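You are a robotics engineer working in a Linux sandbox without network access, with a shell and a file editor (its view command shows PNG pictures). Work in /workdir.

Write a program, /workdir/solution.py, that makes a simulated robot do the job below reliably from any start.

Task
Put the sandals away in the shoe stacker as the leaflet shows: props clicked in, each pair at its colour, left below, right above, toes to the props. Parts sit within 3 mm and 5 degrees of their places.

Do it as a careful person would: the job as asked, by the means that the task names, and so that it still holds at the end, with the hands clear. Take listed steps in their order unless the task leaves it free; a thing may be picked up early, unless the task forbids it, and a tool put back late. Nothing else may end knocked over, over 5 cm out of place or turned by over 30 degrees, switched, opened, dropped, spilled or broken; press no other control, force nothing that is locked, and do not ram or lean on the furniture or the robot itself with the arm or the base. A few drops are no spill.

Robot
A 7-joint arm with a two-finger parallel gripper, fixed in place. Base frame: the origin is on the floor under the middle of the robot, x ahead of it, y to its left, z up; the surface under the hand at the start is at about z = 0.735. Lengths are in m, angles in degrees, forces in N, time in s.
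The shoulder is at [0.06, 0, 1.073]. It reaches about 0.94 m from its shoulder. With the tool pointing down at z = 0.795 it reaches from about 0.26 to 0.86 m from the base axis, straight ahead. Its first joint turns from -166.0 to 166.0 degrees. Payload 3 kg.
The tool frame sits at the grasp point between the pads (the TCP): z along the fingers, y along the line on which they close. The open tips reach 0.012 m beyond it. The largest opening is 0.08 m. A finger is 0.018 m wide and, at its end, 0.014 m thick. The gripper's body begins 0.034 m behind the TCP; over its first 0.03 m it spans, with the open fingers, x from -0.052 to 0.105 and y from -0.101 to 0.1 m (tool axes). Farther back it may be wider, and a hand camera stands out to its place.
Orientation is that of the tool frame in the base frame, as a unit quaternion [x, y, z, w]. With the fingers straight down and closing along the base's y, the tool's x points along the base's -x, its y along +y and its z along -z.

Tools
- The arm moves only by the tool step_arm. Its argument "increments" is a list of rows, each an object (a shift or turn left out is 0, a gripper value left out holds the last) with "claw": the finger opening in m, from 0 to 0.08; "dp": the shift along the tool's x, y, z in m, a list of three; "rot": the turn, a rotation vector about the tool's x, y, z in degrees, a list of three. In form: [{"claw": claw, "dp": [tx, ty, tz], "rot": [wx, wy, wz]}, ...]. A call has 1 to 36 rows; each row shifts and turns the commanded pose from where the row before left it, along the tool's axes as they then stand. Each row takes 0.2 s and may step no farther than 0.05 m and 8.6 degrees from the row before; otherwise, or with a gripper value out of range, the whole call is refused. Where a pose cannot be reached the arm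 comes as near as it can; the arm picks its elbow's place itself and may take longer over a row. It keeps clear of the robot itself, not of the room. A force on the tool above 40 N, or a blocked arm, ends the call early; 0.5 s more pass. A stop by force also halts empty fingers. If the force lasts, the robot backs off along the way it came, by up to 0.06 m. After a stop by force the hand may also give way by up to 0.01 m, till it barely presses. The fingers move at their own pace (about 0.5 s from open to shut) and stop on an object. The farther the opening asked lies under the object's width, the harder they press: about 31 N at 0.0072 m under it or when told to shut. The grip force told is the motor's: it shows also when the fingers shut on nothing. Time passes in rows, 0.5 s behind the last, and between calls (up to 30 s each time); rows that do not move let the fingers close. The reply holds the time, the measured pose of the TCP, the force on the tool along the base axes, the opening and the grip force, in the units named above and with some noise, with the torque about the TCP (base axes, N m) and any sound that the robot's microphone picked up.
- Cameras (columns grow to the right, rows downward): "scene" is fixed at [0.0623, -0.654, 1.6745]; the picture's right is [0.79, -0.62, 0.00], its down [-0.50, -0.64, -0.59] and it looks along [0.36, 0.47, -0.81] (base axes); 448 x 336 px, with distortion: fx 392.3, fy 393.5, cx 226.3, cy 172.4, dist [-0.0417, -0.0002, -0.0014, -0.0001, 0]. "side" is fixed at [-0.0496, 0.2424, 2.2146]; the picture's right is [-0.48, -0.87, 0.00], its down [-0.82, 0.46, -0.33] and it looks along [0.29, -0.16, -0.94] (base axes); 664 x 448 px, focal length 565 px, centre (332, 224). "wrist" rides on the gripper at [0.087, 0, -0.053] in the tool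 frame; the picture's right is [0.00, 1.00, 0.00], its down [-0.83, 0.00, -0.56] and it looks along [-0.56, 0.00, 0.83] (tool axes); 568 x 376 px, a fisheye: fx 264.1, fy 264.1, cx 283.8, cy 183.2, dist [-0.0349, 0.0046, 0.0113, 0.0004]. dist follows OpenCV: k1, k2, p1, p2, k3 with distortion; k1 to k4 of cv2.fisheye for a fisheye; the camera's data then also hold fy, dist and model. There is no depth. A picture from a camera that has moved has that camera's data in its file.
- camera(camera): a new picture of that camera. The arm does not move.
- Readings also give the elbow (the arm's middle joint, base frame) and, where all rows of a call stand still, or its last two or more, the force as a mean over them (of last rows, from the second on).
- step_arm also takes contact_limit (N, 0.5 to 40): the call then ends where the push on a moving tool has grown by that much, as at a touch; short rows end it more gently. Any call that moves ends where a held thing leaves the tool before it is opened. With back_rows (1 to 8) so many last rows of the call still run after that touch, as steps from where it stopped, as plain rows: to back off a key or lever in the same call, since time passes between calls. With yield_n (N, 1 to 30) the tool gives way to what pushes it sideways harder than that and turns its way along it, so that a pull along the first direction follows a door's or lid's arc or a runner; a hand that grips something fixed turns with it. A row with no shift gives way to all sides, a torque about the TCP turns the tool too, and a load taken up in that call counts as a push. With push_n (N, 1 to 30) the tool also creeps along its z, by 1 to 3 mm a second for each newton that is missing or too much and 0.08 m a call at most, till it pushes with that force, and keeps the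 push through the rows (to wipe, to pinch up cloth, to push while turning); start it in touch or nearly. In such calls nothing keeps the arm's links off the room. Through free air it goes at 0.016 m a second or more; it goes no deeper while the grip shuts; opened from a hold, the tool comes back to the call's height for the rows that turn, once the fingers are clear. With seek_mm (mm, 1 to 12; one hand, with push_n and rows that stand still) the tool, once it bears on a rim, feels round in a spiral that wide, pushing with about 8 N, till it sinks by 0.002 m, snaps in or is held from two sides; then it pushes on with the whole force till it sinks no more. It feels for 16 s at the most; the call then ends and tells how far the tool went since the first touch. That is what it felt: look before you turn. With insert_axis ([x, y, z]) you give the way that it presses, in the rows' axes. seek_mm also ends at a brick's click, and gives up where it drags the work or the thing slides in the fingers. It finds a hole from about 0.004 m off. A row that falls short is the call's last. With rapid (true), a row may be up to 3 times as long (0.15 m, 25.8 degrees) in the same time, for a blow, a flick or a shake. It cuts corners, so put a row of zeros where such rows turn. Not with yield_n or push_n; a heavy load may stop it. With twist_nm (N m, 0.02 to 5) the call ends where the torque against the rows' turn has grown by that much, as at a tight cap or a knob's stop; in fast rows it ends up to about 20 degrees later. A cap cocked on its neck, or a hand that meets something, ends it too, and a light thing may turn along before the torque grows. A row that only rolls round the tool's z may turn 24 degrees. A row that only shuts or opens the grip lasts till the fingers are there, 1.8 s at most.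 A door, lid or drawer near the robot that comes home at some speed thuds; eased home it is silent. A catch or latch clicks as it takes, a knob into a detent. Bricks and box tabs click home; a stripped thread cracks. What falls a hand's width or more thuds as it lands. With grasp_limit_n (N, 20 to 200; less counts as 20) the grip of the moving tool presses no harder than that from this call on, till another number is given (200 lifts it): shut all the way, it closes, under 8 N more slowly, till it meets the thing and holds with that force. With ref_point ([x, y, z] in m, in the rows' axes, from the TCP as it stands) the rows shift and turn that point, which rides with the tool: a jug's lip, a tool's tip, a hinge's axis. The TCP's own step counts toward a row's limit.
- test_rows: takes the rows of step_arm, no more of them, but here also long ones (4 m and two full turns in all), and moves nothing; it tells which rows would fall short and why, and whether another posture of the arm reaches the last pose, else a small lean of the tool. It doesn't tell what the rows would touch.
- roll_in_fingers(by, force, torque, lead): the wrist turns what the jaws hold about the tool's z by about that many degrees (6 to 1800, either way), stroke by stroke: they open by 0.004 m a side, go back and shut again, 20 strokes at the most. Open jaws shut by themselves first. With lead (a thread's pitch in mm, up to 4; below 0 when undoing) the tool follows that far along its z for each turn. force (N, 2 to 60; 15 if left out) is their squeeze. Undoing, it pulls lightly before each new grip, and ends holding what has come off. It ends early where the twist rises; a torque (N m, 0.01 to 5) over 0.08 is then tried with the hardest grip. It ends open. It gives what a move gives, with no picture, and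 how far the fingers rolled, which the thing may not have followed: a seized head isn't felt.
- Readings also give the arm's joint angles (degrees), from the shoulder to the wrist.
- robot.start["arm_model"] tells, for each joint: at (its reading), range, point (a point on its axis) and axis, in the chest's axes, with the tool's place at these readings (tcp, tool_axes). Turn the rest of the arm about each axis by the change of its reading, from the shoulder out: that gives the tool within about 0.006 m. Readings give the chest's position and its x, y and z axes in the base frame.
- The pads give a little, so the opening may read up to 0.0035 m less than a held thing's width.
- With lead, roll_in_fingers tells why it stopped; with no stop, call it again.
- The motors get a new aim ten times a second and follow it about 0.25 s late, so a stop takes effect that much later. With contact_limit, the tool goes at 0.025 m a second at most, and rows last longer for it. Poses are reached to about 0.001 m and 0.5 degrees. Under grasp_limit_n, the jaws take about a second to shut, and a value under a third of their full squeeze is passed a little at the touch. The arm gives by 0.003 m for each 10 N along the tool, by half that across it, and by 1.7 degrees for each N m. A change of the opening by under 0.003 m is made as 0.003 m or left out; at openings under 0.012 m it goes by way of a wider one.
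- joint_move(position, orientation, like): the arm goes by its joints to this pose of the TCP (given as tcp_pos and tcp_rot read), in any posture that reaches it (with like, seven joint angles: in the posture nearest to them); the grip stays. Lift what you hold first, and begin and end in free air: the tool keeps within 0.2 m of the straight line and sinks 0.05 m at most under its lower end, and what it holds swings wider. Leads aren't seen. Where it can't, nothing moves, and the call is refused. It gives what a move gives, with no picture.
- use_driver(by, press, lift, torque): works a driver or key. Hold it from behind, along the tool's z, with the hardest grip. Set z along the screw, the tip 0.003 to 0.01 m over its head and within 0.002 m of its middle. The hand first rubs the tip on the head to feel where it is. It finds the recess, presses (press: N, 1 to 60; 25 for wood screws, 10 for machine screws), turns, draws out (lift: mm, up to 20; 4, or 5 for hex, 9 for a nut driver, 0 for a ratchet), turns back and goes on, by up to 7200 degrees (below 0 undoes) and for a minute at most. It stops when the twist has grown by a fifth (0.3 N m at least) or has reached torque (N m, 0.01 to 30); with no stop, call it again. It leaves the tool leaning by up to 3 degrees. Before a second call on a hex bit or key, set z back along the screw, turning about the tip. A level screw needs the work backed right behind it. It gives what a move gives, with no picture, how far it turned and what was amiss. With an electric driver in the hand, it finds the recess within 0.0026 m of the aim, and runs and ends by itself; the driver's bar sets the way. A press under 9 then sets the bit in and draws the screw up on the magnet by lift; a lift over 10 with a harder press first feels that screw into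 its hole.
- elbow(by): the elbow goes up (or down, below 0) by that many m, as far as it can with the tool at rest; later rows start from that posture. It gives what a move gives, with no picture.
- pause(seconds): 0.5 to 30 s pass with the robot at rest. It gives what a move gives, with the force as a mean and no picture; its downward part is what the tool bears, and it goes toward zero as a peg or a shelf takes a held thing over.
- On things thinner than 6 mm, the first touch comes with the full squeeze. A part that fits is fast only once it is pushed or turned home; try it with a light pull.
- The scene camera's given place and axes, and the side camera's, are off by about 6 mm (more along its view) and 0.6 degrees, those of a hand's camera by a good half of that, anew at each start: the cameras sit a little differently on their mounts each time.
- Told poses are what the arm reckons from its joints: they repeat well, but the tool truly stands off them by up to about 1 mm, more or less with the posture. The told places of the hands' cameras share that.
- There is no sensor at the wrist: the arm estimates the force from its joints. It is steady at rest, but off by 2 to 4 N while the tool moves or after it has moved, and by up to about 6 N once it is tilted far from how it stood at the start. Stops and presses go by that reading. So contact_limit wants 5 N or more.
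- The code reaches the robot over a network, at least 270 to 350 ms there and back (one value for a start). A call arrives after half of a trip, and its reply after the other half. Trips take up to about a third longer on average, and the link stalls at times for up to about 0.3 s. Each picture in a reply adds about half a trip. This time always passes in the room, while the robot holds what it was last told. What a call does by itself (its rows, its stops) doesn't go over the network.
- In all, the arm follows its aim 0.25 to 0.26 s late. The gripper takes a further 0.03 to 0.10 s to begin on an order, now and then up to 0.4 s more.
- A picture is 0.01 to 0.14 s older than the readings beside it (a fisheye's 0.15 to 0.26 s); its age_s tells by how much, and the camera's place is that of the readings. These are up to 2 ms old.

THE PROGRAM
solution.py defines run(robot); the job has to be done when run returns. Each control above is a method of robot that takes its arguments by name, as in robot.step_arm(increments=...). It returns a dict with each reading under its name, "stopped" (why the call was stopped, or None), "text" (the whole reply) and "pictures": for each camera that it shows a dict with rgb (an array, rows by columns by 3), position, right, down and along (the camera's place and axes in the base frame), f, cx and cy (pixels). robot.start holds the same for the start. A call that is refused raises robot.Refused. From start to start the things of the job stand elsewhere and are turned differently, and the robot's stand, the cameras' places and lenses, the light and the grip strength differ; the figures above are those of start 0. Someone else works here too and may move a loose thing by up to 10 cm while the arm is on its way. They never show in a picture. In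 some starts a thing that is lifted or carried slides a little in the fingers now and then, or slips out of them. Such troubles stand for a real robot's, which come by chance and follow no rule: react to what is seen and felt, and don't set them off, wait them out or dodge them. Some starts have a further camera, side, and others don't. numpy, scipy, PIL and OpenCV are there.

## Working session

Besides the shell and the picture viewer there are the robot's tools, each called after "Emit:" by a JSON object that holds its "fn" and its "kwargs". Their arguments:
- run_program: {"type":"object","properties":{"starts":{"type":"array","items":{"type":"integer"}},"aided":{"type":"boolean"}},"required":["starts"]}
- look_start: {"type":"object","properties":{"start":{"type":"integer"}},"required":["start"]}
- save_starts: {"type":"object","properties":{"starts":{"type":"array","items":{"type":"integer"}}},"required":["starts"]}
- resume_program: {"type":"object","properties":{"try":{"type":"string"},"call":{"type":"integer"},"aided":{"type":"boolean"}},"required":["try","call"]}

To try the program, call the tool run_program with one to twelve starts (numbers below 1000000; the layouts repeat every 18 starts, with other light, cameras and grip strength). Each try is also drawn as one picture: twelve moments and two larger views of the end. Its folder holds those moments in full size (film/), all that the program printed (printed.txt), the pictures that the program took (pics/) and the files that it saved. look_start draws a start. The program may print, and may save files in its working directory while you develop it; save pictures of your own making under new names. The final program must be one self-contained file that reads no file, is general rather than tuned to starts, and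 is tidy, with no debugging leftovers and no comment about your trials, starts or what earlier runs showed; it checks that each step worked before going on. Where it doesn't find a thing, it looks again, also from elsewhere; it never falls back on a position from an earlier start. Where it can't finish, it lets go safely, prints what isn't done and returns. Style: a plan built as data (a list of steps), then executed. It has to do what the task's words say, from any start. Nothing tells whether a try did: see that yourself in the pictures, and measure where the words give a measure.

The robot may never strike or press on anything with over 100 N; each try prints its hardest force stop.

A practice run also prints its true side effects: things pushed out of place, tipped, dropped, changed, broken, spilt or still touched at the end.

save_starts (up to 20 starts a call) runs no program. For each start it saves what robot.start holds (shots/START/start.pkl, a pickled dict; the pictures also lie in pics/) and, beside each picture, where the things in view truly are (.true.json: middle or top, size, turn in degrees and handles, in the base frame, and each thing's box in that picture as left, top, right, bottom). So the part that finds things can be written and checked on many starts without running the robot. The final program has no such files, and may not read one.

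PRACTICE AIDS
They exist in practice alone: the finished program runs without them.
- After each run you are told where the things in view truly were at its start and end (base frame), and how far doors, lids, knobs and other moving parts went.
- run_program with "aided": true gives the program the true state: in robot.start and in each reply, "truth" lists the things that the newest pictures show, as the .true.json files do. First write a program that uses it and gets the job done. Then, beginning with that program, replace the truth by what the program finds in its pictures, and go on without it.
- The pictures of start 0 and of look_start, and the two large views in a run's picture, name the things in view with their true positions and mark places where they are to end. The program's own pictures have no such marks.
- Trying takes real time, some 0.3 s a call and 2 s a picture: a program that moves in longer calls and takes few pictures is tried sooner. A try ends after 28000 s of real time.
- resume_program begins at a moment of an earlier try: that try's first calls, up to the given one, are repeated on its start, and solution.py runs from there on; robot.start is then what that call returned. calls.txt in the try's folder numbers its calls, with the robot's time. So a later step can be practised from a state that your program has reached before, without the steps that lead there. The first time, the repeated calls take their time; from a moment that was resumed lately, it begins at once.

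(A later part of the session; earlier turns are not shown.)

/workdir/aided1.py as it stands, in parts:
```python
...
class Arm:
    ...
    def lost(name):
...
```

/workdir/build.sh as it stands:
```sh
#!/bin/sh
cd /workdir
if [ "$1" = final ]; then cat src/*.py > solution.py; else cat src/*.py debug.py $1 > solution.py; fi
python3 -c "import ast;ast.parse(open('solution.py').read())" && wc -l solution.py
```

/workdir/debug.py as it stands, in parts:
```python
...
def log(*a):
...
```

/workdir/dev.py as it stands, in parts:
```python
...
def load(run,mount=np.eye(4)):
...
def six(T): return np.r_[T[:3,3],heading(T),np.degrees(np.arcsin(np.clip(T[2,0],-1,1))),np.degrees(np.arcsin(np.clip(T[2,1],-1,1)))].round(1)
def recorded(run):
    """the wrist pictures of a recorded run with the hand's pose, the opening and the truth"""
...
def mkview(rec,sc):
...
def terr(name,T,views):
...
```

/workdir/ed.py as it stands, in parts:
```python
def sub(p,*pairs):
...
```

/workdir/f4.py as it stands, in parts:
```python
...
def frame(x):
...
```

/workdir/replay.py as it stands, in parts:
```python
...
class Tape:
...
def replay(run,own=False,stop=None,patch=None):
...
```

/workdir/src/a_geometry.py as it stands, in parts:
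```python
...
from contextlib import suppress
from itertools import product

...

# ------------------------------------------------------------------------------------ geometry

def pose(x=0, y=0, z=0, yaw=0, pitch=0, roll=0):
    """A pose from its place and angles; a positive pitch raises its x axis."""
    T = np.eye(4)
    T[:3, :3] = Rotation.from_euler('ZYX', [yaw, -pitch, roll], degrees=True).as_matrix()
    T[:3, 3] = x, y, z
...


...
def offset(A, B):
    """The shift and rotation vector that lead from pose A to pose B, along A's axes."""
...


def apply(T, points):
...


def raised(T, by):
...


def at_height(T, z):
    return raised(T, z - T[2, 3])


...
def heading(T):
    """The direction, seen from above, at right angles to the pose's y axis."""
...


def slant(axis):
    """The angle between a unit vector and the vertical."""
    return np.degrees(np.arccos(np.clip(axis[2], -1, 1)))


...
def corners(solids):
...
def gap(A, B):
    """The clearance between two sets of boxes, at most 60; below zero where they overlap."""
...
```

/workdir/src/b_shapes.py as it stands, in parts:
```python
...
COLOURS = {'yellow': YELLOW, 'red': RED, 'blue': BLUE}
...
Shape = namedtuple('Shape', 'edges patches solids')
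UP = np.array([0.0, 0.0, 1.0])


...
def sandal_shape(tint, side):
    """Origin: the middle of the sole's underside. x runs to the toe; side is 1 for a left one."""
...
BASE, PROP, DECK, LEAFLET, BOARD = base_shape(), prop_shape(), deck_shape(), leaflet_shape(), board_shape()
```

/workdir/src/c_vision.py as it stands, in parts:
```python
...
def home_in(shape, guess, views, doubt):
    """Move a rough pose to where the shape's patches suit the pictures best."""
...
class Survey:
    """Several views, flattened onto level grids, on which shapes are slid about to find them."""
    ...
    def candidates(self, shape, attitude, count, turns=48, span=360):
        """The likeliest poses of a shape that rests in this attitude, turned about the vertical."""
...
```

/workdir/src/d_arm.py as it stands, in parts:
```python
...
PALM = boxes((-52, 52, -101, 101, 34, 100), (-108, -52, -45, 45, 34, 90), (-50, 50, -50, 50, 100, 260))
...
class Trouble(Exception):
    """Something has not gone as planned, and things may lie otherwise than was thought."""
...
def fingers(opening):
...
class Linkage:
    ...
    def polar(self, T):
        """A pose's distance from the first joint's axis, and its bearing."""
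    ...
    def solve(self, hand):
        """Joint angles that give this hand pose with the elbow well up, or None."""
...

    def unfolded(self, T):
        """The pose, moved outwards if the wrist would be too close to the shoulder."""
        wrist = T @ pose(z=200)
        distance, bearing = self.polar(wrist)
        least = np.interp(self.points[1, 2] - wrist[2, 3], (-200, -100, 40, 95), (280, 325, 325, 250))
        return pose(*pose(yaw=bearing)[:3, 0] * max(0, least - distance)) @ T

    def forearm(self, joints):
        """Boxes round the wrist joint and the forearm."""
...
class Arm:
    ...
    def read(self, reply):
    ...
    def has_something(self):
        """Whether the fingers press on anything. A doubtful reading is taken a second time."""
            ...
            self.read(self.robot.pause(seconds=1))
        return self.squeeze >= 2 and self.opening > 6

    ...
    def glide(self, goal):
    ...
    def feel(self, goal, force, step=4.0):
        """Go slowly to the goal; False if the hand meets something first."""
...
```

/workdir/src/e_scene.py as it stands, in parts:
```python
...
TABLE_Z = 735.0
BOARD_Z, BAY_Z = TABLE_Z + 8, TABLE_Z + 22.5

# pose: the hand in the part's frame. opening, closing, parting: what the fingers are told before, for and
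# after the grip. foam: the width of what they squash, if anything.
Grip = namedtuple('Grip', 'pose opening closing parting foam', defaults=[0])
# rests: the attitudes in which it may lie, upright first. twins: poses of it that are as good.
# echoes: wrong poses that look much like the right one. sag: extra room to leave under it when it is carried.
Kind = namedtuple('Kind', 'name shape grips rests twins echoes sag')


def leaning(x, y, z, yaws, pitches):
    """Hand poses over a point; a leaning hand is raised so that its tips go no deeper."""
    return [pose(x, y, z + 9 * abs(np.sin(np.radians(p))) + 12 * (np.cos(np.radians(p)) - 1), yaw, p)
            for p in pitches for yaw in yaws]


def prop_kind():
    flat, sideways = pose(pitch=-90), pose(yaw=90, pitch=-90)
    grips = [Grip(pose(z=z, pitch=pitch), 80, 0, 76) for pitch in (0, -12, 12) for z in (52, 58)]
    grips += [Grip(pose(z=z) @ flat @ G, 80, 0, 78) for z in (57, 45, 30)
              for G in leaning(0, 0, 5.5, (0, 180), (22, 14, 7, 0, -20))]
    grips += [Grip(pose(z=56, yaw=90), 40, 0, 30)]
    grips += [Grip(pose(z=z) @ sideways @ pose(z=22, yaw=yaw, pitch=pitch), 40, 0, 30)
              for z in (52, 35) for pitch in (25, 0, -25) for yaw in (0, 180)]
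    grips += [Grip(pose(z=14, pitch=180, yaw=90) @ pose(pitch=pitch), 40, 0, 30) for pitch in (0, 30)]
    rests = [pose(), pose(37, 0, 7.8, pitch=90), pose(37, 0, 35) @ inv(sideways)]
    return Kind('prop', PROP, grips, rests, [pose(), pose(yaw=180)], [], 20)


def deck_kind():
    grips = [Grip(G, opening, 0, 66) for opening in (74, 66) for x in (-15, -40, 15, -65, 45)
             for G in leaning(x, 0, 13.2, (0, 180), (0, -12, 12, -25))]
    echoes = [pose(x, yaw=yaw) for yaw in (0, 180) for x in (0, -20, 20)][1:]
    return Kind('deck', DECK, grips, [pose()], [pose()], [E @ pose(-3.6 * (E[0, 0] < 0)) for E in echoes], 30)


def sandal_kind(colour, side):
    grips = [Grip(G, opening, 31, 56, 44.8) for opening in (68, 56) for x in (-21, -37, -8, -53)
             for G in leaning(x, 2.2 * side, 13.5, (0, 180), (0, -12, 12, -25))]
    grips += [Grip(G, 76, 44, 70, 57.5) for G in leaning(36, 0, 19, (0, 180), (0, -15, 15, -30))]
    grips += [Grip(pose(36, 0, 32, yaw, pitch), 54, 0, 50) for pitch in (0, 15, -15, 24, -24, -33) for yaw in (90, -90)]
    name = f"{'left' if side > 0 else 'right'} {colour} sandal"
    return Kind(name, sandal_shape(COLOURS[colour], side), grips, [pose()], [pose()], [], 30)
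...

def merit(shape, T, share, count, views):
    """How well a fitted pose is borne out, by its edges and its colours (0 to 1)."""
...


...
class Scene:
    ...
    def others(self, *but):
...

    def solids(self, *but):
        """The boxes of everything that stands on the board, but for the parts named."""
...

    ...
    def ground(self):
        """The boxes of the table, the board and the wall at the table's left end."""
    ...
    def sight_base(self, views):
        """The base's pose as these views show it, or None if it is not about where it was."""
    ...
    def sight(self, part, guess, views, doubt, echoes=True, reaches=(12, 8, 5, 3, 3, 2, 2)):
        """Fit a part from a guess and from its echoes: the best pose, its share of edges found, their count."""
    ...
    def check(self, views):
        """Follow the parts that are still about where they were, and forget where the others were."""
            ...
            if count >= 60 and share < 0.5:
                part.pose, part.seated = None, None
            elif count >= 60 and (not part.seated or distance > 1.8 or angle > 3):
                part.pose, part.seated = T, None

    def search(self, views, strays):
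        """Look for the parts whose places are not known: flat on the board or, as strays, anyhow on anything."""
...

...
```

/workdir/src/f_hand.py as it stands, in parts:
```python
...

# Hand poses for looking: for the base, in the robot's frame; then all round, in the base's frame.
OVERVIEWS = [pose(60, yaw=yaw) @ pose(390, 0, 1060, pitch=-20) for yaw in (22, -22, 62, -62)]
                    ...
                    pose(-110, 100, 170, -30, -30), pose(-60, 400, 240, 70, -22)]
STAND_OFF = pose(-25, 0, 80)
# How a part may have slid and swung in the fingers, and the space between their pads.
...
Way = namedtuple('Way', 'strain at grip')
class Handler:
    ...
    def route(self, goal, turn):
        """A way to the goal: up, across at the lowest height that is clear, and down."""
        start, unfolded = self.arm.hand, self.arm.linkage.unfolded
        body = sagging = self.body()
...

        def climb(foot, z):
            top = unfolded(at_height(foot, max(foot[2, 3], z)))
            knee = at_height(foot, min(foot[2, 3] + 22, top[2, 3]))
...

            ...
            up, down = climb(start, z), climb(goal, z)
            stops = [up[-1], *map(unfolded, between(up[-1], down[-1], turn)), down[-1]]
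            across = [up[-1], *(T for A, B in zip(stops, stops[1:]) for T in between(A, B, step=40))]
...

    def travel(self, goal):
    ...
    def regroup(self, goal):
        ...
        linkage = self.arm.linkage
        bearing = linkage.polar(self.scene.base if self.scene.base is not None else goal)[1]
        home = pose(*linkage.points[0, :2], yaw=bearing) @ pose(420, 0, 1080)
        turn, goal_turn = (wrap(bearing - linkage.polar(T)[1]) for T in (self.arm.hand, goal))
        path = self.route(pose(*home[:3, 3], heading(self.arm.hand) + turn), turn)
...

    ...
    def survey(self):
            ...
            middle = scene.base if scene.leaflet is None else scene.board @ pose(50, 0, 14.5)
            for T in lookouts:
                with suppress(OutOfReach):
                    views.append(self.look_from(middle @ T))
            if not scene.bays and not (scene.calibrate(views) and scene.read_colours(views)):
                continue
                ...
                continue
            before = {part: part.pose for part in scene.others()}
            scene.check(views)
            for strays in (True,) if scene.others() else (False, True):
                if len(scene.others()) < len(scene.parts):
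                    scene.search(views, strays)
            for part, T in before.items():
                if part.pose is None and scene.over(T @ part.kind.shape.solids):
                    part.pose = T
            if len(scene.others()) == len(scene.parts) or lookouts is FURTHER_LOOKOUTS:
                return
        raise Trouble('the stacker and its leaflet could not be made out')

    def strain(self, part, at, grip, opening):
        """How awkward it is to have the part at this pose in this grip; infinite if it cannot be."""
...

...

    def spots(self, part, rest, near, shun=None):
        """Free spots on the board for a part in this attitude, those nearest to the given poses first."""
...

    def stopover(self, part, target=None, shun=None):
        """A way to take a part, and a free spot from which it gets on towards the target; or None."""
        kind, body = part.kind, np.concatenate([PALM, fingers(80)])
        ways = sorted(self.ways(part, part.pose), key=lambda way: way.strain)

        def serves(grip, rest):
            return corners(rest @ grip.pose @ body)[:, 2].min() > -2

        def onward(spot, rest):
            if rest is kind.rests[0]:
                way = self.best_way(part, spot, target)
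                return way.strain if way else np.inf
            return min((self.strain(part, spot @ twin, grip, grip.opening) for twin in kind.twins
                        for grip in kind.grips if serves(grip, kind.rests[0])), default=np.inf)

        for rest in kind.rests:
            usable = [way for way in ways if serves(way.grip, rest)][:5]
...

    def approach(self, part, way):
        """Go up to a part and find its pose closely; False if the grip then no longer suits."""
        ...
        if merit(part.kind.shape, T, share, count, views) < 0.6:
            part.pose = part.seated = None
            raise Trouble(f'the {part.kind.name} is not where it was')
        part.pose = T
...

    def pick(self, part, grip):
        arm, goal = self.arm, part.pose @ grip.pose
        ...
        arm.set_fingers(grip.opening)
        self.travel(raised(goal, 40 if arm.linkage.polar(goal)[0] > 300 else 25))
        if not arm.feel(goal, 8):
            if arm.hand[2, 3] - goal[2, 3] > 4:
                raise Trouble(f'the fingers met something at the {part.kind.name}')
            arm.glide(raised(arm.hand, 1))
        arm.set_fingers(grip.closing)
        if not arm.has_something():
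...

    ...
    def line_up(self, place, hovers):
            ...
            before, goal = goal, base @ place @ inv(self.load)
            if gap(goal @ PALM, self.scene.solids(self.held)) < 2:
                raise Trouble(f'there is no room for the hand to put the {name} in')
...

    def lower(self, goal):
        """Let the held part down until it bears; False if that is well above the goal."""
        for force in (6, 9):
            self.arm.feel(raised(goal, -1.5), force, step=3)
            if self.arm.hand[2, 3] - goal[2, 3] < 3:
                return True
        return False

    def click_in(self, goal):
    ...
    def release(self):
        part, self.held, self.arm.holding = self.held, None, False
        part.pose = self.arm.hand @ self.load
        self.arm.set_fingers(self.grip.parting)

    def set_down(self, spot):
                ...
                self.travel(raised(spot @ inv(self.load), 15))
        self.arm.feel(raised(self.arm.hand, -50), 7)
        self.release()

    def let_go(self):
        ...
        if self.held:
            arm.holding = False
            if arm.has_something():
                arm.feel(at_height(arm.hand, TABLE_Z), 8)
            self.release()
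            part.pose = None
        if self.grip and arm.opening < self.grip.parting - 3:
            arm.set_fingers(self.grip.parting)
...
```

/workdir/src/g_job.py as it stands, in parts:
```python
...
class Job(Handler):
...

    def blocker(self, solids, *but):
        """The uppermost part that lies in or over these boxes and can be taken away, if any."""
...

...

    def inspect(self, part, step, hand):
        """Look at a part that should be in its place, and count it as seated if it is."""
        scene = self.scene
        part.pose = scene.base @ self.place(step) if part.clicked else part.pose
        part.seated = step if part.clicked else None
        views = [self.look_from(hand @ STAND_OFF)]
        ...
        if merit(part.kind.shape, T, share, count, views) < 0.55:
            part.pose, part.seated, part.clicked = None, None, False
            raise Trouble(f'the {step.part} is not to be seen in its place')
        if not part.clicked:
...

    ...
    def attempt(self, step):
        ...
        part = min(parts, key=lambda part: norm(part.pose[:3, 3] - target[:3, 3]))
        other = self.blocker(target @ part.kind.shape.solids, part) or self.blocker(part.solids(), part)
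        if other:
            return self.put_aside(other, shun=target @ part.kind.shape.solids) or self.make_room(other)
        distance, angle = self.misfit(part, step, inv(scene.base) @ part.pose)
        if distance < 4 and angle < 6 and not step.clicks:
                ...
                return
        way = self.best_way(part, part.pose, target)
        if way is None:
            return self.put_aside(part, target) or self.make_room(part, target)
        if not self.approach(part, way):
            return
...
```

```bash
cd /workdir; mkdir -p cases; cat > mkcases.py <<'E'
"""mkcases.py RUN...: replay with the run's own program; keep the scene before and after each survey"""
import sys,pickle,os
os.environ['OMP_NUM_THREADS']='1'
from replay import *
def state(G,job):
    sc=job.scene
    return dict(base=sc.base,board=sc.board,leaflet=sc.leaflet,grey=sc.grey,mount=sc.mount,bays=sc.bays,n=G['_STATE']['n'],pic=G['_STATE']['pic'],
        parts=[(p.pose,None if not p.seated else [s is p.seated for s in G['PLAN']].index(True),p.clicked,getattr(p,'last',None) if hasattr(p,'last') else getattr(p,'_last',None)) for p in sc.parts])
for run in sys.argv[1:]:
    out=[]
    def patch(G):
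        def before_let_go(h):
            if h.held: h.held._last=h.arm.hand@h.load
        G['_hook'](G['Handler'],'let_go',None,before_let_go)
        G['_hook'](G['Handler'],'survey',lambda h,r: out[-1].append(state(G,h)),lambda h: out.append([state(G,h)]))
    G=replay(run,True,None,patch)
    pickle.dump(out,open(f'cases/{run}.pkl','wb')); print(run,len(out),G['_LOG'][-1],flush=True)
E
grep -l TROUBLE runs/013_*/log.txt runs/012_*/log.txt | cut -d/ -f2 | tr '\n' ' '
(export OMP_NUM_THREADS=1 OPENBLAS_NUM_THREADS=1; nohup python3 mkcases.py 014_start36 014_start37 014_start39 014_start40 014_start41 014_start44 013_start32 > cases/a.log 2>&1 &
nohup python3 mkcases.py 014_start50 014_start46 014_start48 014_start38 014_start53 014_start51 012_start8 > cases/b.log 2>&1 & )
```

```text
013_start20 013_start21 013_start27 013_start28 013_start29 013_start32 012_start0 012_start1 012_start8 
```

```bash
cd /workdir; cp -r src src_014; cat ed.py; python3 --version; cat > e3.py <<'E'
from ed import sub
sub('a_geometry.py',
("from itertools import product", "from itertools import islice, product"),
('''def at_height(T, z):''','''def backed(hand, by):
    """A hand pose drawn back as steeply as its pads can slide along what is between them."""
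    way = UP - hand[:3, 1] * hand[2, 1]
    return pose(*by * way / (norm(way) + 1e-9)) @ hand


def at_height(T, z):'''),
('''# ------------------------------------------------------------------------------------ geometry

''','''# ------------------------------------------------------------------------------------ geometry

UP = np.array([0.0, 0.0, 1.0])


'''),
('''def slant(axis):
    """The angle between a unit vector and the vertical."""
    return np.degrees(np.arccos(np.clip(axis[2], -1, 1)))
''','''def slant(T):
    """The angle between a pose's z axis and the vertical."""
    return np.degrees(np.arccos(np.clip(T[2, 2], -1, 1)))
'''))
sub('b_shapes.py',("UP = np.array([0.0, 0.0, 1.0])\n",""))
sub('d_arm.py',
('''    def unfolded(self, T):
        """The pose, moved outwards if the wrist would be too close to the shoulder."""
        wrist = T @ pose(z=200)
        distance, bearing = self.polar(wrist)
        least = np.interp(self.points[1, 2] - wrist[2, 3], (-200, -100, 40, 95), (280, 325, 325, 250))
        return pose(*pose(yaw=bearing)[:3, 0] * max(0, least - distance)) @ T
''','''    def eased(self, T):
        """The pose, moved outwards or inwards if the wrist would be too close to the shoulder or too far from it."""
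        wrist = T @ pose(z=200)
        distance, bearing = self.polar(wrist)
        least = np.interp(self.points[1, 2] - wrist[2, 3], (-200, -100, 40, 95), (280, 325, 325, 250))
        shoulder = apply(inv(wrist), self.points[1:2])[0]
        stretch = np.hypot(norm(shoulder[:2]) - 88, shoulder[2] - 7)
        return pose(*pose(yaw=bearing)[:3, 0] * (max(0, least - distance) - max(0, stretch - 695))) @ T
'''),
("self.opening > 6","self.opening > 1.2"))
s=open('src/e_scene.py').read()
a=s.index('# pose: the hand in the part'); b=s.index('def merit(')
s=s[:a]+'''# pose: the hand in the part's frame. opening, closing, parting: what the fingers are told before, for and
# after the grip. foam: the width of what they squash, if anything. cost: how much less good it is than the best.
Grip = namedtuple('Grip', 'pose opening closing parting foam cost', defaults=[0, 0])
# pose: midway between two faces, with its y axis across them. width: their distance. soft: whether they give.
Pinch = namedtuple('Pinch', 'pose width soft', defaults=[False])
# grips: for putting it in. pinches: where else it can be held. rests: the attitudes in which it may lie, upright
# first. twins: poses of it that are as good. echoes: wrong poses that look much like the right one.
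# sag: extra room to leave under it when it is carried.
Kind = namedtuple('Kind', 'name shape grips pinches rests twins echoes sag')
TILTS = [pose(), *(pose(pitch=pitch) for pitch in (-15, 15)), *(pose(roll=roll) for roll in (-80, -50, -25, 25, 50, 80))]


def leaning(x, y, z, pitches):
    """Hand poses over a point, facing either way; a leaning hand is raised so that its tips go no deeper."""
    return [pose(x, y, z + 9 * abs(np.sin(np.radians(p))) + 12 * (np.cos(np.radians(p)) - 1), yaw, p)
            for p in pitches for yaw in (0, 180)]


def ranked(grips):
    return [grip._replace(cost=rank / 8) for rank, grip in enumerate(grips)]


def prop_kind():
    grips = [Grip(pose(z=z, pitch=pitch), 80, 0, 76) for pitch in (0, -12, 12) for z in (52, 58)]
    pinches = [*(Pinch(pose(z=z), 69.4) for z in (57, 42, 26)), Pinch(pose(z=5), 39.3),
               *(Pinch(pose(0, y, z, yaw=90), 15.1) for y in (0, -22, 22) for z in (55, 40, 25)),
               *(Pinch(pose(0, y, 32, roll=90), 64.1) for y in (0, -10, 10))]
    rests = [pose(), pose(37, 0, 7.8, pitch=90), pose(0, 37, 35, roll=90)]
    return Kind('prop', PROP, ranked(grips), pinches, rests, [pose(), pose(yaw=180)], [], 20)


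def deck_kind():
    grips = [Grip(G, opening, 0, 66) for opening in (74, 66) for x in (-15, -40, 15, -65, 45)
             for G in leaning(x, 0, 13.2, (0, -12, 12, -25))]
    pinches = [*(Pinch(pose(x, 0, 5), 57.6) for x in range(-96, 97, 32)),
               *(Pinch(pose(-107.8, y, z, yaw=90), 5.6) for y in (0, -17, 17) for z in (14.5, 18))]
    echoes = [pose(x, yaw=yaw) @ pose(-3.6 * (yaw > 0)) for yaw in (0, 180) for x in (0, -20, 20)][1:]
    return Kind('deck', DECK, ranked(grips), pinches, [pose()], [pose()], echoes, 30)


def sandal_kind(colour, side):
    grips = [Grip(G, opening, 31, 56, 44.8) for opening in (68, 56) for x in (-21, -37, -8, -53)
             for G in leaning(x, 2.2 * side, 13.5, (0, -12, 12, -25))]
    grips += [Grip(G, 76, 44, 70, 57.5) for G in leaning(36, 0, 19, (0, -15, 15, -30))]
    pinches = [*(Pinch(pose(x, 2.2 * side, 6), 44.8, True) for x in (-56, -35, -14)), Pinch(pose(36, 0, 12), 57.5, True),
               *(Pinch(pose(36, y, z, yaw=90), 32) for y, z in ((0, 29), (-17, 25), (17, 25)))]
    name = f"{'left' if side > 0 else 'right'} {colour} sandal"
    return Kind(name, sandal_shape(COLOURS[colour], side), ranked(grips), pinches, [pose()], [pose()], [], 30)


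def all_grips(kind):
    """The usual grips, and those at each pinch from all round, for a part that lies awkwardly."""
    grips, middle = list(kind.grips), kind.shape.solids[:, :3, 3].mean(0)
    for pinch, (depth, shallow), (margin, narrow) in product(kind.pinches, ((2, 0), (8, 1)), ((18, 0), (8, 1.5))):
        opening, foam = min(pinch.width + margin, 80), pinch.width * pinch.soft
        cost = 4 + shallow + narrow + norm(pinch.pose[:3, 3] - middle) / 60
        grips += [Grip(pinch.pose @ pose(yaw=yaw, pitch=pitch) @ pose(z=depth), opening,
                       max(foam - 13.5, 0), min(opening, pinch.width + 11), foam, cost)
                  for yaw in (0, 180) for pitch in np.arange(0, 360, 11.25)]
    return grips


def grips_for(kind, rest):
    """The grips in which a part can be put on a flat top in this attitude."""
    body = np.concatenate([PALM, fingers(80)])
    return [grip._replace(cost=grip.cost + leaning_cost(rest @ grip.pose)) for grip in all_grips(kind)
            if corners(rest @ grip.pose @ body)[:, 2].min() > -2]


def leaning_cost(hand):
    return (slant(hand) / 45) ** 2


class Part:
    """A thing to be put in. Once it is seated, by a step of the plan, it rides with the base."""

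    def __init__(self, kind):
        self.kind, self.pose, self.last, self.seated, self.clicked = kind, None, None, None, False

    def solids(self):
        return self.pose @ self.kind.shape.solids

    def lose(self):
        """Note that it is no longer where it was."""
        self.pose, self.last, self.seated, self.clicked = None, self.pose, None, False


'''+s[b:]
a=s.index('    def search(self')
s=s[:a]+'''    def trace(self, part, survey, attitudes, doubt):
        """Fit a part from the likeliest poses that a survey offers: a list of (merit, part, pose)."""
        shape, views, found = part.kind.shape, survey.views, []
        guesses = [guess for attitude in attitudes for guess in survey.candidates(shape, attitude, 10)]
        guesses = [T for _, T in sorted(guesses, key=lambda guess: -guess[0]) if self.is_free(shape, T, 8)]
        while guesses and len(found) < 30:
            guess = guesses[0]
            guesses = [T for T in guesses if norm(offset(guess, T)) > 25]
            T, share, count = self.sight(part, home_in(shape, guess, views, doubt), views, doubt)
            found.append((merit(shape, T, share, count, views) * (count > 80), part, T))
        return found

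    def search(self, views, strays):
        """Look for the parts whose places are not known: flat on the board or, as strays, anyhow on anything."""
        whole, found = Survey(views, self.board @ pose(80), (300, 620)), []
        doubt = np.array((5, 5, 7, 10, 10, 7) if strays else (4, 4, 1.5, 1.5, 1.5, 5))

        def attitudes(kind, tilts):
            turned = [tilt @ rest for rest in kind.rests for tilt in tilts]
            return [raised(T, z - corners(T @ kind.shape.solids)[:, 2].min()) for T in turned for z in range(0, 91, 15)]

        for part in {part.kind.name: part for part in self.lost()}.values():
            found += self.trace(part, whole, attitudes(part.kind, TILTS[:1]) if strays else part.kind.rests[:1], doubt)
        for part in self.lost():
            if part.last is not None:
                near = Survey(views, pose(*part.last[:2, 3], BOARD_Z), (160, 160))
                found += self.trace(part, near, attitudes(part.kind, TILTS), doubt)
        for mark, part, T in sorted(found, key=lambda result: -result[0]):
            waiting = [other for other in self.lost() if other.kind is part.kind]
            if waiting and mark > 0.62 and self.is_free(part.kind.shape, T, 4):
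                (part if part in waiting else waiting[0]).pose = T

    def assume_covered(self):
        """Take a lost part to be still at its last place if something lies over that."""
        for part in self.lost():
            if part.last is not None and self.over(part.last @ part.kind.shape.solids):
                part.pose = part.last

    def is_free(self, shape, T, slack):
        """Whether a part could be at this pose without lying in another, in the base's plate or under the table."""
        taken = np.concatenate([self.base @ BASE.solids[:1], *(part.solids() for part in self.others())])
        return corners(T @ shape.solids)[:, 2].min() > TABLE_Z - slack and gap(T @ shape.solids, taken) > -slack
'''
open('src/e_scene.py','w').write(s)
sub('e_scene.py',
('''    def solids(self, *but):''','''    def lost(self):
        return [part for part in self.parts if part.pose is None]

    def solids(self, *but):'''),
('''                part.pose, part.seated = None, None
''','''                part.lose()
'''))
s=open('src/f_hand.py').read()
a=s.index('    def strain(self'); b=s.index('    def spots(self')
s=s[:a]+'''    def strain(self, part, at, grip, opening, *but):
        """How awkward it is to have the part at this pose in this grip; infinite if it cannot be."""
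        hand, body = at @ grip.pose, np.concatenate([PALM, fingers(opening)])
        if corners(hand @ body)[:, 2].min() < TABLE_Z - 2:
            return np.inf
        if any(gap(backed(hand, h) @ body, at @ part.kind.shape.solids) < 1 for h in (0, 15, 35)):
            return np.inf
        things = np.concatenate([self.scene.solids(part, *but), self.scene.ground()])
        room = min(gap(backed(hand, h) @ body, things) for h in (4, 20, 45))
        if room < 2:
            return np.inf
        linkage, twist = self.arm.linkage, 0
        for T in (hand, backed(hand, 25), linkage.eased(raised(hand, 75))):
            joints = linkage.solve(T)
            if joints is None or gap(linkage.forearm(joints), things) < 10:
                return np.inf
            twist = max(twist, linkage.twist(joints))
        return 3 * max(0, 5 - room) + twist

    def ways(self, part, at, grips, target=None, but=()):
        """The ways to take a part that lies at a pose, for a target if one is given; the least awkward first."""
        hopes = [Way(grip.cost + leaning_cost(at @ twin @ grip.pose), at @ twin, grip)
                 for grip in grips for twin in part.kind.twins]
        found = []
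        for way in sorted(hopes, key=lambda way: way.strain):
            while found and found[0].strain <= way.strain:
                yield found.pop(0)
            strain = way.strain + self.strain(part, way.at, way.grip, way.grip.opening, *but)
            if target is not None and strain < np.inf:
                strain += self.strain(part, target, way.grip, way.grip.parting, *but)
            if strain < np.inf:
                found = sorted([*found, way._replace(strain=strain)], key=lambda way: way.strain)
        yield from found

'''+s[b:]
a=s.index('    def stopover(self'); b=s.index('    def approach(self')
s=s[:a]+'''    def stopover(self, part, target=None, shun=None):
        """A way to take a part, and a free spot from which it gets on towards the target; or None."""
        kind = part.kind
        righting = grips_for(kind, kind.rests[0])
        for rest in kind.rests:
            upright = rest is kind.rests[0]
            ways = list(islice(self.ways(part, part.pose, righting if upright else grips_for(kind, rest)), 5))
            spots = self.spots(part, rest, [T for T in (part.pose, target) if T is not None], shun) if ways else []
            for bearable, way, spot in product((2, 10, 99), ways, spots):
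                if self.strain(part, spot, way.grip, way.grip.parting) < bearable:
                    onward = self.ways(part, spot, kind.grips, target) if upright else self.ways(part, spot, righting)
                    if any(then.strain < bearable for then in islice(onward, 1)):
                        return way, spot
        return None

'''+s[b:]
open('src/f_hand.py','w').write(s)
sub('f_hand.py',
("start, unfolded = self.arm.hand, self.arm.linkage.unfolded","start, eased = self.arm.hand, self.arm.linkage.eased"),
("top = unfolded(at_height","top = eased(at_height"),
("*map(unfolded, between","*map(eased, between"),
('''        bearing = linkage.polar(self.scene.base if self.scene.base is not None else goal)[1]
        home = pose(*linkage.points[0, :2], yaw=bearing) @ pose(420, 0, 1080)
''','''        distance, bearing = linkage.polar(self.scene.base if self.scene.base is not None else goal)
        home = pose(*linkage.points[0, :2], yaw=bearing) @ pose(np.clip(distance - 70, 420, 600), 0, 1080)
'''),
('''STAND_OFF =''','''CLOSE_LOOKOUTS = [pose(yaw=yaw) @ pose(-20, 0, 150) for yaw in (-70, 0, 70)]
STAND_OFF ='''),
('''# Hand poses for looking: for the base, in the robot's frame; then all round, in the base's frame.''',
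 '''# Hand poses for looking: for the base, in the robot's frame; all round, in the base's frame; where a part was lost.'''),
('''            for T in lookouts:
                with suppress(OutOfReach):
                    views.append(self.look_from(middle @ T))
''','''            lasts = [pose(*part.last[:2, 3], BAY_Z, heading(middle)) for part in scene.lost() if part.last is not None]
            for T in [*(last @ T for last in lasts for T in CLOSE_LOOKOUTS), *(middle @ T for T in lookouts)]:
                with suppress(OutOfReach):
                    views.append(self.look_from(T))
'''),
('''            before = {part: part.pose for part in scene.others()}
''',''),
('''                if len(scene.others()) < len(scene.parts):
                    scene.search(views, strays)
            for part, T in before.items():
                if part.pose is None and scene.over(T @ part.kind.shape.solids):
                    part.pose = T
            if len(scene.others()) == len(scene.parts) or lookouts is FURTHER_LOOKOUTS:
                return
''','''                if scene.lost():
                    scene.search(views, strays)
            if not scene.lost() or lookouts is FURTHER_LOOKOUTS:
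                return scene.assume_covered()
'''),
('''            part.pose = part.seated = None
''','''            part.lose()
'''),
('''        self.travel(raised(goal, 40 if arm.linkage.polar(goal)[0] > 300 else 25))
        if not arm.feel(goal, 8):
            if arm.hand[2, 3] - goal[2, 3] > 4:
                raise Trouble(f'the fingers met something at the {part.kind.name}')
            arm.glide(raised(arm.hand, 1))
''','''        self.travel(backed(goal, 40 if arm.linkage.polar(goal)[0] > 300 else 25))
        if not self.advance(goal, (8, 10), 4):
            raise Trouble(f'the fingers met something at the {part.kind.name}')
        if arm.stopped:
            arm.glide(backed(arm.hand, 1))
'''),
('''    def pick(self, part, grip):''','''    def advance(self, goal, forces, slack):
        """Go slowly to a pose, with more force after a stop; False if the hand stays more than the slack above it."""
        for force in forces:
            self.arm.feel(goal, force, step=3.5)
            if self.arm.hand[2, 3] - goal[2, 3] < slack:
                return True
        return False

    def pick(self, part, grip):'''),
('''    def lower(self, goal):
        """Let the held part down until it bears; False if that is well above the goal."""
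        for force in (6, 9):
            self.arm.feel(raised(goal, -1.5), force, step=3)
            if self.arm.hand[2, 3] - goal[2, 3] < 3:
                return True
        return False
''','''    def lower(self, goal):
        """Let the held part down until it bears; False if that is well above the goal."""
        return self.advance(raised(goal, -1.5), (6, 9), 4.5)
'''),
("if gap(goal @ PALM, self.scene.solids(self.held)) < 2:","if gap(raised(goal, 4) @ PALM, self.scene.solids(self.held)) < 0:"),
('''        self.arm.feel(raised(self.arm.hand, -50), 7)
        self.release()
''','''        self.advance(raised(spot @ inv(self.load), -20), (7, 9), 28)
        self.held.pose = spot
        self.release()
'''),
('''        part, self.held, self.arm.holding = self.held, None, False
        part.pose = self.arm.hand @ self.load
''','''        self.held, self.arm.holding = None, False
'''),
('''            arm.holding = False
            if arm.has_something():
                arm.feel(at_height(arm.hand, TABLE_Z), 8)
            self.release()
            part.pose = None
''','''            arm.holding, part.pose = False, arm.hand @ self.load
            if arm.has_something():
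                arm.feel(at_height(arm.hand, TABLE_Z), 8)
            self.release()
            part.lose()
'''))
s=open('src/g_job.py').read()
a=s.index('    def blocker(self'); b=s.index('    def inspect(self')
s=s[:a]+'''    def blocker(self, part, at, *but):
        """The uppermost other part that lies in or over a part at this pose, if any."""
        over = self.scene.over(at @ part.kind.shape.solids, part, *but)
        return max(over, key=lambda other: other.solids()[:, 2, 3].min(), default=None)

    def obstacle(self, part, at, grips, *but):
        """A neighbour that keeps the hand from a part at this pose, if possible a loose one."""
        gaps = {other: gap(other.solids(), at @ part.kind.shape.solids) for other in self.scene.others(part, *but)}
        near = sorted((other for other in gaps if gaps[other] < 60 and not other.clicked),
                      key=lambda other: (bool(other.seated), gaps[other]))
        for count, other in enumerate(near, 1):
            if any(self.ways(part, at, grips, but=near[:count])):
                return other
        raise Trouble(f'the hand cannot get at the {part.kind.name}')

    def put_aside(self, part, target=None, shun=None, waiting=()):
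        """Move a part to a free spot of the board, after whatever lies on it or keeps the hand from it."""
        for _ in range(6):
            other = self.blocker(part, part.pose, *waiting)
            found = None if other else self.stopover(part, target, shun)
            if not found:
                other = other or self.obstacle(part, part.pose, all_grips(part.kind), *waiting)
                self.put_aside(other, shun=part.solids(), waiting=(*waiting, part))
            elif self.approach(part, found[0]):
                self.pick(part, found[0].grip)
                return self.set_down(found[1])
        raise Trouble(f'the {part.kind.name} cannot be taken where it lies')

'''+s[b:]
open('src/g_job.py','w').write(s)
sub('g_job.py',
('''            part.pose, part.seated, part.clicked = None, None, False
''','''            part.lose()
'''),
('''        part.pose = scene.base @ self.place(step) if part.clicked else part.pose
        part.seated''','''        part.pose = scene.base @ self.place(step)
        part.seated'''),
('''        other = self.blocker(target @ part.kind.shape.solids, part) or self.blocker(part.solids(), part)
        if other:
            return self.put_aside(other, shun=target @ part.kind.shape.solids) or self.make_room(other)
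''','''        shun = np.concatenate([target @ part.kind.shape.solids, part.solids()])
        other = self.blocker(part, target) or self.blocker(part, part.pose)
        if other:
            return self.put_aside(other, shun=shun)
'''),
('''        way = self.best_way(part, part.pose, target)
        if way is None:
            return self.put_aside(part, target) or self.make_room(part, target)
''','''        way = next(self.ways(part, part.pose, part.kind.grips, target), None)
        if way is None and any(self.ways(part, target, part.kind.grips)):
            return self.put_aside(part, target)
        if way is None:
            return self.put_aside(self.obstacle(part, target, part.kind.grips), shun=shun)
'''))
E
python3 e3.py; sed -i 's/slant(T\[:3, *2\])/slant(T)/g' debug.py dev.py; sed -i 's/n0+6/n0+8/' dev.py; ./build.sh final; cat cases/*.log
```

```text
def sub(p,*pairs):
    p='/workdir/src/'+p if '/' not in p else p
    s=open(p).read()
    for a,b in pairs:
        assert s.count(a)==1,(p,a,s.count(a))
        s=s.replace(a,b)
    open(p,'w').write(s)
Python 3.13.15
1441 solution.py
```

```bash
cd /workdir; cat > t34.py <<'E'
"""offline planning for the first survey of recorded runs"""
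from dev import *
from replay import Tape
import re
class Start:
    def __init__(s,run): s.start=Tape(run).start
def nums(t): return [float(x) for x in re.findall(r'-?\d+\.\d*',t)]
def from6(v): return pose(*v[:3],v[3])@pose(pitch=v[4],roll=v[5])
def scene_of(run):
    L=open(f'runs/{run}/log.txt').read().split('\n'); job=Job(Start(run)); sc=job.scene
    l=[x for x in L if 'calibrate True' in x][0]; sc.base=from6(nums(l.split('] [')[1].split(']')[0]))
    sc.bays=eval(re.search(r'\{.*\}',[x for x in L if 'colours True' in x][0]).group())
    l=[x for x in L if 'board True' in x][0].split('board True')[1]; v=nums(l); sc.board=sc.base@from6(v[:6]); sc.leaflet=sc.base@from6(v[6:])
    rows=[x for x in L if re.search(r'\]       \w',x)][:12]
    for p,x in zip(sc.parts,rows): p.pose=sc.base@from6(nums(x.split('array([')[1].split(']')[0]))
    return job
def plan(run):
    job=scene_of(run); sc=job.scene; out=[]
    for step in PLAN:
        target=sc.base@job.place(step); parts=[p for p in sc.others() if p.kind.name==step.part and not p.seated]
        part=min(parts,key=lambda p:norm(p.pose[:3,3]-target[:3,3])); t=time.time(); w=next(job.ways(part,part.pose,part.kind.grips,target),None)
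        if w is None:
            f=job.stopover(part,target); out.append('\n   %s: %s %.0fs\n'%(step.part,f and ('%.1f'%f[0].strain,six(f[0].grip.pose).tolist(),f[0].grip.opening,'lean %.0f'%slant(f[0].at@f[0].grip.pose),six(inv(sc.base)@f[1]).tolist()),time.time()-t))
        else: out.append('%.1f'%w.strain)
        part.pose,part.seated=target,step
    print(run,int(run.split('start')[1])%18,' '.join(out),flush=True)
if __name__=='__main__':
    for r in sys.argv[1:]: plan(r)
E
OMP_NUM_THREADS=1 timeout 560 python3 t34.py 014_start51 014_start36 014_start37 014_start38 014_start39 014_start40 014_start41 013_start24 013_start25 014_start44 013_start27 014_start46 013_start29 014_start48 013_start31 014_start50 013_start34 014_start53; cat cases/*.log
```

```text
014_start51 15 0.1 0.1 0.1 0.1 2.1 
   left blue sandal: ('7.8', [36.0, -1.4, 30.4, -90.0, -45.0, 0.0], 50, 'lean 42', [-173.8, 325.4, -14.5, 90.0, 0.0, 0.0]) 11s
 12.9 1.3 3.4 1.6 0.1 3.2
014_start36 0 1.6 0.4 0.4 4.9 0.9 0.2 15.8 3.6 2.2 6.2 1.1 2.7
014_start37 1 0.3 0.1 0.4 0.1 0.4 3.1 12.5 1.6 1.8 0.9 0.5 0.8
014_start38 2 1.2 0.4 0.4 0.7 0.6 0.4 15.2 2.3 3.3 1.9 1.0 0.9
014_start39 3 0.3 0.1 0.3 0.4 0.4 0.2 12.0 1.4 2.0 0.5 0.3 0.5
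014_start40 4 0.1 0.1 0.1 4.1 1.9 3.9 10.8 1.1 2.5 3.9 0.2 2.2
014_start41 5 0.3 0.3 0.4 2.1 0.4 4.3 9.0 1.9 3.1 2.1 1.3 1.2
013_start24 6 0.8 0.1 0.4 3.0 3.5 2.0 14.1 3.7 6.6 8.7 1.5 2.2
013_start25 7 0.8 0.1 0.4 2.9 0.0 2.2 11.0 1.6 2.9 2.3 0.8 2.0
014_start44 8 0.0 0.1 0.1 4.9 0.0 
   left blue sandal: ('4.3', [36.0, -0.4, 31.0, -90.0, -11.3, 0.0], 50, 'lean 13', [-173.8, 275.2, -14.5, 90.0, 0.0, 0.0]) 10s
 11.1 1.0 1.3 3.4 2.0 3.7
013_start27 9 0.3 0.1 0.2 3.8 0.0 1.1 6.3 1.3 3.7 1.8 0.4 0.5
014_start46 10 0.3 0.1 0.3 0.1 1.7 
   left blue sandal: ('4.7', [36.0, -0.8, 30.8, 90.0, 22.5, 0.0], 50, 'lean 22', [-173.7, 275.1, -14.5, -90.0, 0.0, 0.0]) 203s
 12.3 1.2 2.8 7.2 1.0 2.0
013_start29 11 0.3 0.3 0.4 3.2 1.7 0.0 15.0 4.0 3.9 2.7 3.6 0.8
014_start48 12 0.0 0.1 0.1 0.1 2.7 
   left blue sandal: ('4.3', [36.0, -17.0, 27.0, 90.0, 0.0, 0.0], 50, 'lean 2', [-174.3, 275.4, -14.5, 90.0, 0.0, 0.0]) 5s
 12.7 1.0 2.0 0.2 0.1 0.3
013_start31 13 0.3 0.1 0.3 4.6 5.2 2.7 13.3 3.2 5.2 4.1 1.4 0.5
014_start50 14 0.1 0.1 0.1 1.8 1.5 
   left blue sandal: ('4.3', [36.0, 0.4, 31.0, -90.0, 11.2, 0.0], 50, 'lean 12', [-174.0, 275.3, -14.5, 90.0, 0.0, 0.0]) 5s
 12.9 2.4 2.7 0.2 0.1 1.8
013_start34 16 0.3 0.3 0.2 0.3 0.9 0.1 13.7 1.8 4.0 2.1 0.7 0.6
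014_start53 17 0.2 0.1 0.2 0.1 2.0 
   left blue sandal: ('4.3', [36.0, 0.4, 31.0, -90.0, 11.2, 0.0], 50, 'lean 12', [-174.0, 275.3, -14.5, 90.0, 0.0, 0.0]) 3s
 13.5 2.5 3.8 8.2 4.4 2.8
Looking again: it slipped out of the fingers
Looking again: it slipped out of the fingers
Looking again: no prop is to be seen
Looking again: no prop is to be seen
Looking again: no prop is to be seen
Looking again: the prop cannot be taken where it lies
Looking again: the prop cannot be taken where it lies
Not done: the prop in the blue bay
Not done: the left yellow sandal in the yellow bay
Not done: the left red sandal in the red bay
Not done: the left blue sandal in the blue bay
Not done: the deck in the yellow bay
Not done: the deck in the red bay
Not done: the deck in the blue bay
Not done: the right yellow sandal in the yellow bay
Not done: the right red sandal in the red bay
Not done: the right blue sandal in the blue bay
calls 355 pics 93 time 896.3
014_start36 7 [355 p93 896.3] END cpu 301
```

```bash
cd /workdir; cat > e4.py <<'E'
from ed import sub
sub('e_scene.py',
('''def ranked(grips):
    return [grip._replace(cost=rank / 8) for rank, grip in enumerate(grips)]
''','''def ranked(grips, worst):
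    return [grip._replace(cost=worst * rank / len(grips)) for rank, grip in enumerate(grips)]
'''),
("PROP, ranked(grips)","PROP, ranked(grips, 1)"),("DECK, ranked(grips)","DECK, ranked(grips, 9)"),("side), ranked(grips)","side), ranked(grips, 9)"),
("for x in (-15, -40, 15, -65, 45)","for x in (-15, -5, -27, 6, -40, 18, -53, 32, -65, 45)"))
s=open('src/f_hand.py').read()
a=s.index('    def stopover(self'); b=s.index('    def approach(self')
s=s[:a]+'''    def stopover(self, part, target=None, shun=None):
        """A way to take a part, and a free spot from which it gets on towards the target; or None."""
        kind, best, least = part.kind, None, np.inf
        righting = grips_for(kind, kind.rests[0])
        for rest in kind.rests:
            upright = rest is kind.rests[0]
            ways = list(islice(self.ways(part, part.pose, righting if upright else grips_for(kind, rest)), 5))
            spots = self.spots(part, rest, [T for T in (part.pose, target) if T is not None], shun) if ways else []
            for (rank, spot), way in product(enumerate(spots), ways):
                strain = rank / 6 + way.strain
                if strain < least:
                    strain += self.strain(part, spot, way.grip, way.grip.parting)
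                if strain < least:
                    onward = self.ways(part, spot, kind.grips, target) if upright else self.ways(part, spot, righting)
                    strain += next((then.strain for then in onward), np.inf)
                if strain < least:
                    best, least = (way, spot), strain
            if best:
                return best
        return None

'''+s[b:]
open('src/f_hand.py','w').write(s)
E
python3 e4.py; OMP_NUM_THREADS=1 timeout 560 python3 t34.py 014_start51 014_start36 014_start46 014_start44 013_start24; grep -h ^01 cases/*.log
```

```text
014_start51 15 0.1 0.2 0.2 0.1 2.1 
   left blue sandal: ('7.8', [36.0, -1.4, 30.4, -90.0, -45.0, 0.0], 50, 'lean 42', [-173.8, 325.4, -14.5, 90.0, 0.0, 0.0]) 10s
 12.4 2.1 3.7 1.6 0.1 3.2
014_start36 0 1.6 0.6 0.5 4.9 0.9 0.2 15.8 4.1 3.0 6.2 1.1 2.7
014_start46 10 0.3 0.2 0.4 0.1 1.7 
   left blue sandal: ('4.7', [36.0, -0.8, 30.8, -90.0, -22.5, -0.0], 50, 'lean 22', [51.3, 350.1, -14.5, -90.0, 0.0, 0.0]) 5s
 11.7 1.2 3.4 7.2 1.0 2.0
014_start44 8 0.0 0.2 0.2 4.9 0.0 
   left blue sandal: ('4.3', [36.0, -0.4, 31.0, -90.0, -11.3, 0.0], 50, 'lean 13', [-173.8, 275.2, -14.5, 90.0, 0.0, 0.0]) 16s
 10.6 0.8 1.4 3.4 2.0 3.7
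013_start24 6 0.9 0.2 0.6 3.0 3.5 2.0 13.5 4.0 7.2 8.7 1.5 2.2
014_start36 7 [355 p93 896.3] END cpu 301
014_start37 7 [429 p98 877.9] END cpu 106
```

```bash
cd /workdir; cat > t35.py <<'E'
from t34 import *
job=scene_of(sys.argv[1]); sc=job.scene
for step in PLAN[:7]:
    target=sc.base@job.place(step); parts=[p for p in sc.others() if p.kind.name==step.part and not p.seated]
    part=min(parts,key=lambda p:norm(p.pose[:3,3]-target[:3,3]))
    if step.part=='deck': break
    part.pose,part.seated=target,step
print(six(inv(sc.base)@part.pose))
for w in islice(job.ways(part,part.pose,part.kind.grips,target),6):
    g=w.grip; H=w.at@g.pose; body=np.concatenate([PALM,fingers(g.opening)])
    print('%.1f cost %.1f'%(w.strain,g.cost),six(g.pose),g.opening,'pick %.1f put %.1f'%(job.strain(part,w.at,g,g.opening),job.strain(part,target,g,g.parting)),[round(gap(raised(H,4)@b[None],sc.solids(part)),1) for b in body])
E
python3 t35.py 014_start37
```

```text
[-178.8   40.3  -14.2  -90.     0.     1. ]
12.0 cost 4.6 [-15.    0.   13.2 180.    0.    0. ] 66 pick 6.8 put 0.6 [np.float64(11.6), np.float64(23.1), 60.0, np.float64(14.3), np.float64(12.7), np.float64(2.9), 60.0, 60.0, 60.0]
12.4 cost 5.0 [ -5.    0.   13.2 180.    0.    0. ] 66 pick 6.8 put 0.6 [np.float64(11.6), np.float64(23.1), 60.0, np.float64(14.3), np.float64(12.7), np.float64(2.9), 60.0, 60.0, 60.0]
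12.9 cost 5.5 [-27.    0.   13.2 180.    0.    0. ] 66 pick 6.8 put 0.7 [np.float64(11.6), np.float64(23.1), 60.0, np.float64(14.3), np.float64(12.7), np.float64(2.9), 60.0, 60.0, 60.0]
13.3 cost 5.9 [  6.    0.   13.2 180.    0.    0. ] 66 pick 6.9 put 0.5 [np.float64(11.6), np.float64(23.1), 60.0, np.float64(14.3), np.float64(12.7), np.float64(2.9), 60.0, 60.0, 60.0]
13.4 cost 4.5 [-15.    0.   13.2  -0.    0.    0. ] 66 pick 8.3 put 0.6 [np.float64(11.6), np.float64(23.1), 60.0, 60.0, 60.0, 60.0, np.float64(14.3), np.float64(12.7), np.float64(2.9)]
13.8 cost 5.0 [-5.   0.  13.2 -0.   0.   0. ] 66 pick 8.3 put 0.6 [np.float64(11.6), np.float64(23.1), 60.0, 60.0, 60.0, 60.0, np.float64(14.3), np.float64(12.7), np.float64(2.9)]
```

```bash
cd /workdir; cat > t36.py <<'E'
"""t36.py RUN[:k,k]...: stray search and planning on recorded surveys"""
from dev import *
from t34 import Start
def restore(job,st,lost=True):
    sc=job.scene
    for k in ('base','board','leaflet','grey','mount','bays'): setattr(sc,k,st[k])
    for p,(T,i,c,last) in zip(sc.parts,st['parts']):
        p.pose,p.seated,p.clicked,p.last=T,None if i is None else PLAN[i],c,last if T is None else None
def case(run,k,R=None,n=8):
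    C=pickle.load(open(f'cases/{run}.pkl','rb')); R=R or recorded(run); job=Job(Start(run)); restore(job,C[k][0]); sc=job.scene
    V=[mkview(r,sc) for r in R[C[k][0]['pic']:C[k][0]['pic']+(n if run>'014' else 6)]]
    return job,V
if __name__=='__main__':
  for arg in sys.argv[1:]:
    run=arg.split(':')[0]; C=pickle.load(open(f'cases/{run}.pkl','rb')); R=recorded(run)
    for k in ([int(x) for x in arg.split(':')[1].split(',')] if ':' in arg else range(1,len(C))):
        job,V=case(run,k,R); sc=job.scene
        if len(V)<6: continue
        t=time.process_time(); sc.sight_base(V); sc.check(V); lost=sc.lost()
        if not lost: continue
        sc.search(V,True); t=time.process_time()-t
        for p in lost:
            if p.pose is None: print(run,k,p.kind.name,'MISSING','%.0fs'%t,flush=True); continue
            _,sh,n=sc.sight(p,p.pose,V,(1,1,1,1,1,1),False,(2,)); t1=time.process_time()
            top=job.blocker(p,p.pose); w=next(job.ways(p,p.pose,grips_for(p.kind,p.kind.rests[0])),None)
            print(run,k,p.kind.name[:9],six(inv(sc.base)@p.pose).round().astype(int).tolist(),'m %.2f'%merit(p.kind.shape,p.pose,sh,n,V),terr(p.kind.name,p.pose,V),'%.0fs'%t,'UNDER '+top.kind.name if top else '',
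                  'way',w and ('%.1f'%w.strain,six(w.grip.pose).round().astype(int).tolist()),'%.0fs'%(time.process_time()-t1),flush=True)
        pickle.dump([(p.pose,p.seated and PLAN.index(p.seated) if False else [s is p.seated for s in PLAN].index(True) if p.seated else None,p.clicked,p.last) for p in sc.parts],open(f'cases/{run}_{k}.parts','wb'))
E
sleep 500; grep -h ^01 cases/*.log
```

```text
014_start36 7 [355 p93 896.3] END cpu 301
014_start37 7 [429 p98 877.9] END cpu 106
```

```bash
cd /workdir; ps aux | grep mkcases | head; cat cases/b.log | head; free -m; tail -3 cases/a.log
```

```text
agent     5938  0.0  0.0   4320  2672 ?        S    03:37   0:00 grep mkcases
               total        used        free      shared  buff/cache   available
Mem:            3984         232        3856          13          40        3752
Swap:              0           0           0
Not done: the right blue sandal in the blue bay
calls 429 pics 98 time 877.9
014_start37 7 [429 p98 877.9] END cpu 106
```

```bash
cd /workdir; sed -i "s/    def patch(G):/    def patch(G):\n        import collections; G['VIEWS']=collections.deque(maxlen=1)/" mkcases.py; export OMP_NUM_THREADS=1 OPENBLAS_NUM_THREADS=1; echo 014_start39 014_start40 014_start50 014_start46 013_start32 014_start48 014_start41 014_start38 012_start8 014_start44 014_start53 | tr ' ' '\n' | xargs -P2 -n1 python3 mkcases.py 2>&1 | grep "^01"
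```

```text
Still running in the background as job /tmp/bash_jobs.1000/4747349e587b (pid 5956).
```

```bash
cd /workdir; grep -h "INSPECT" runs/01[34]_*/log.txt | grep -v prop | python3 -c "
import sys,re,numpy as np
D={}
for l in sys.stdin:
    k='deck' if 'deck' in l else 'left' if 'left' in l else 'right'
    v=[float(x) for x in re.findall(r'-?\d+\.\d*',l.split('[')[2])]
    D.setdefault(k,[]).append(v+['True' in l])
np.set_printoptions(precision=2,suppress=True)
for k,v in D.items():
    v=np.array(v); ok=v[:,6]>0; d=np.linalg.norm(v[:,:3]*(1,1,.5),axis=1)
    print(k,len(v),(~ok).sum(),'mean',v[ok,:6].mean(0),'sd',v[ok,:6].std(0),'dist pct',np.percentile(d[ok],[50,90,100]),'bad',d[~ok])
"; ls runs/013_start20; tail -30 runs/013_start20/printed.txt | cut -c1-200
```

```text
left 77 3 mean [-0.28  0.02  0.03  0.03  0.17 -0.26] sd [0.73 0.63 0.46 0.16 0.45 0.73] dist pct [0.93 1.52 1.71] bad [1.95 2.41 2.29]
deck 46 0 mean [-0.08  0.03  0.02 -0.11  0.27 -0.03] sd [0.45 0.47 0.3  0.17 0.12 0.16] dist pct [0.58 0.96 1.28] bad []
right 51 9 mean [-0.37  0.43  0.18 -0.09  0.45  0.32] sd [0.47 0.53 0.52 0.14 0.46 0.62] dist pct [0.79 1.24 1.86] bad [2.16 2.18 2.56 2.33 3.14 3.45 2.14 2.35 2.28]
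calls.txt
film
film.png
log.txt
pics
printed.txt
solution.py
tape.pkl
Looking again: no left red sandal is to be seen
Looking again: it slipped out of the fingers
Looking again: it found no way there; nothing moved
calls 401 pics 93 time 769.6
```

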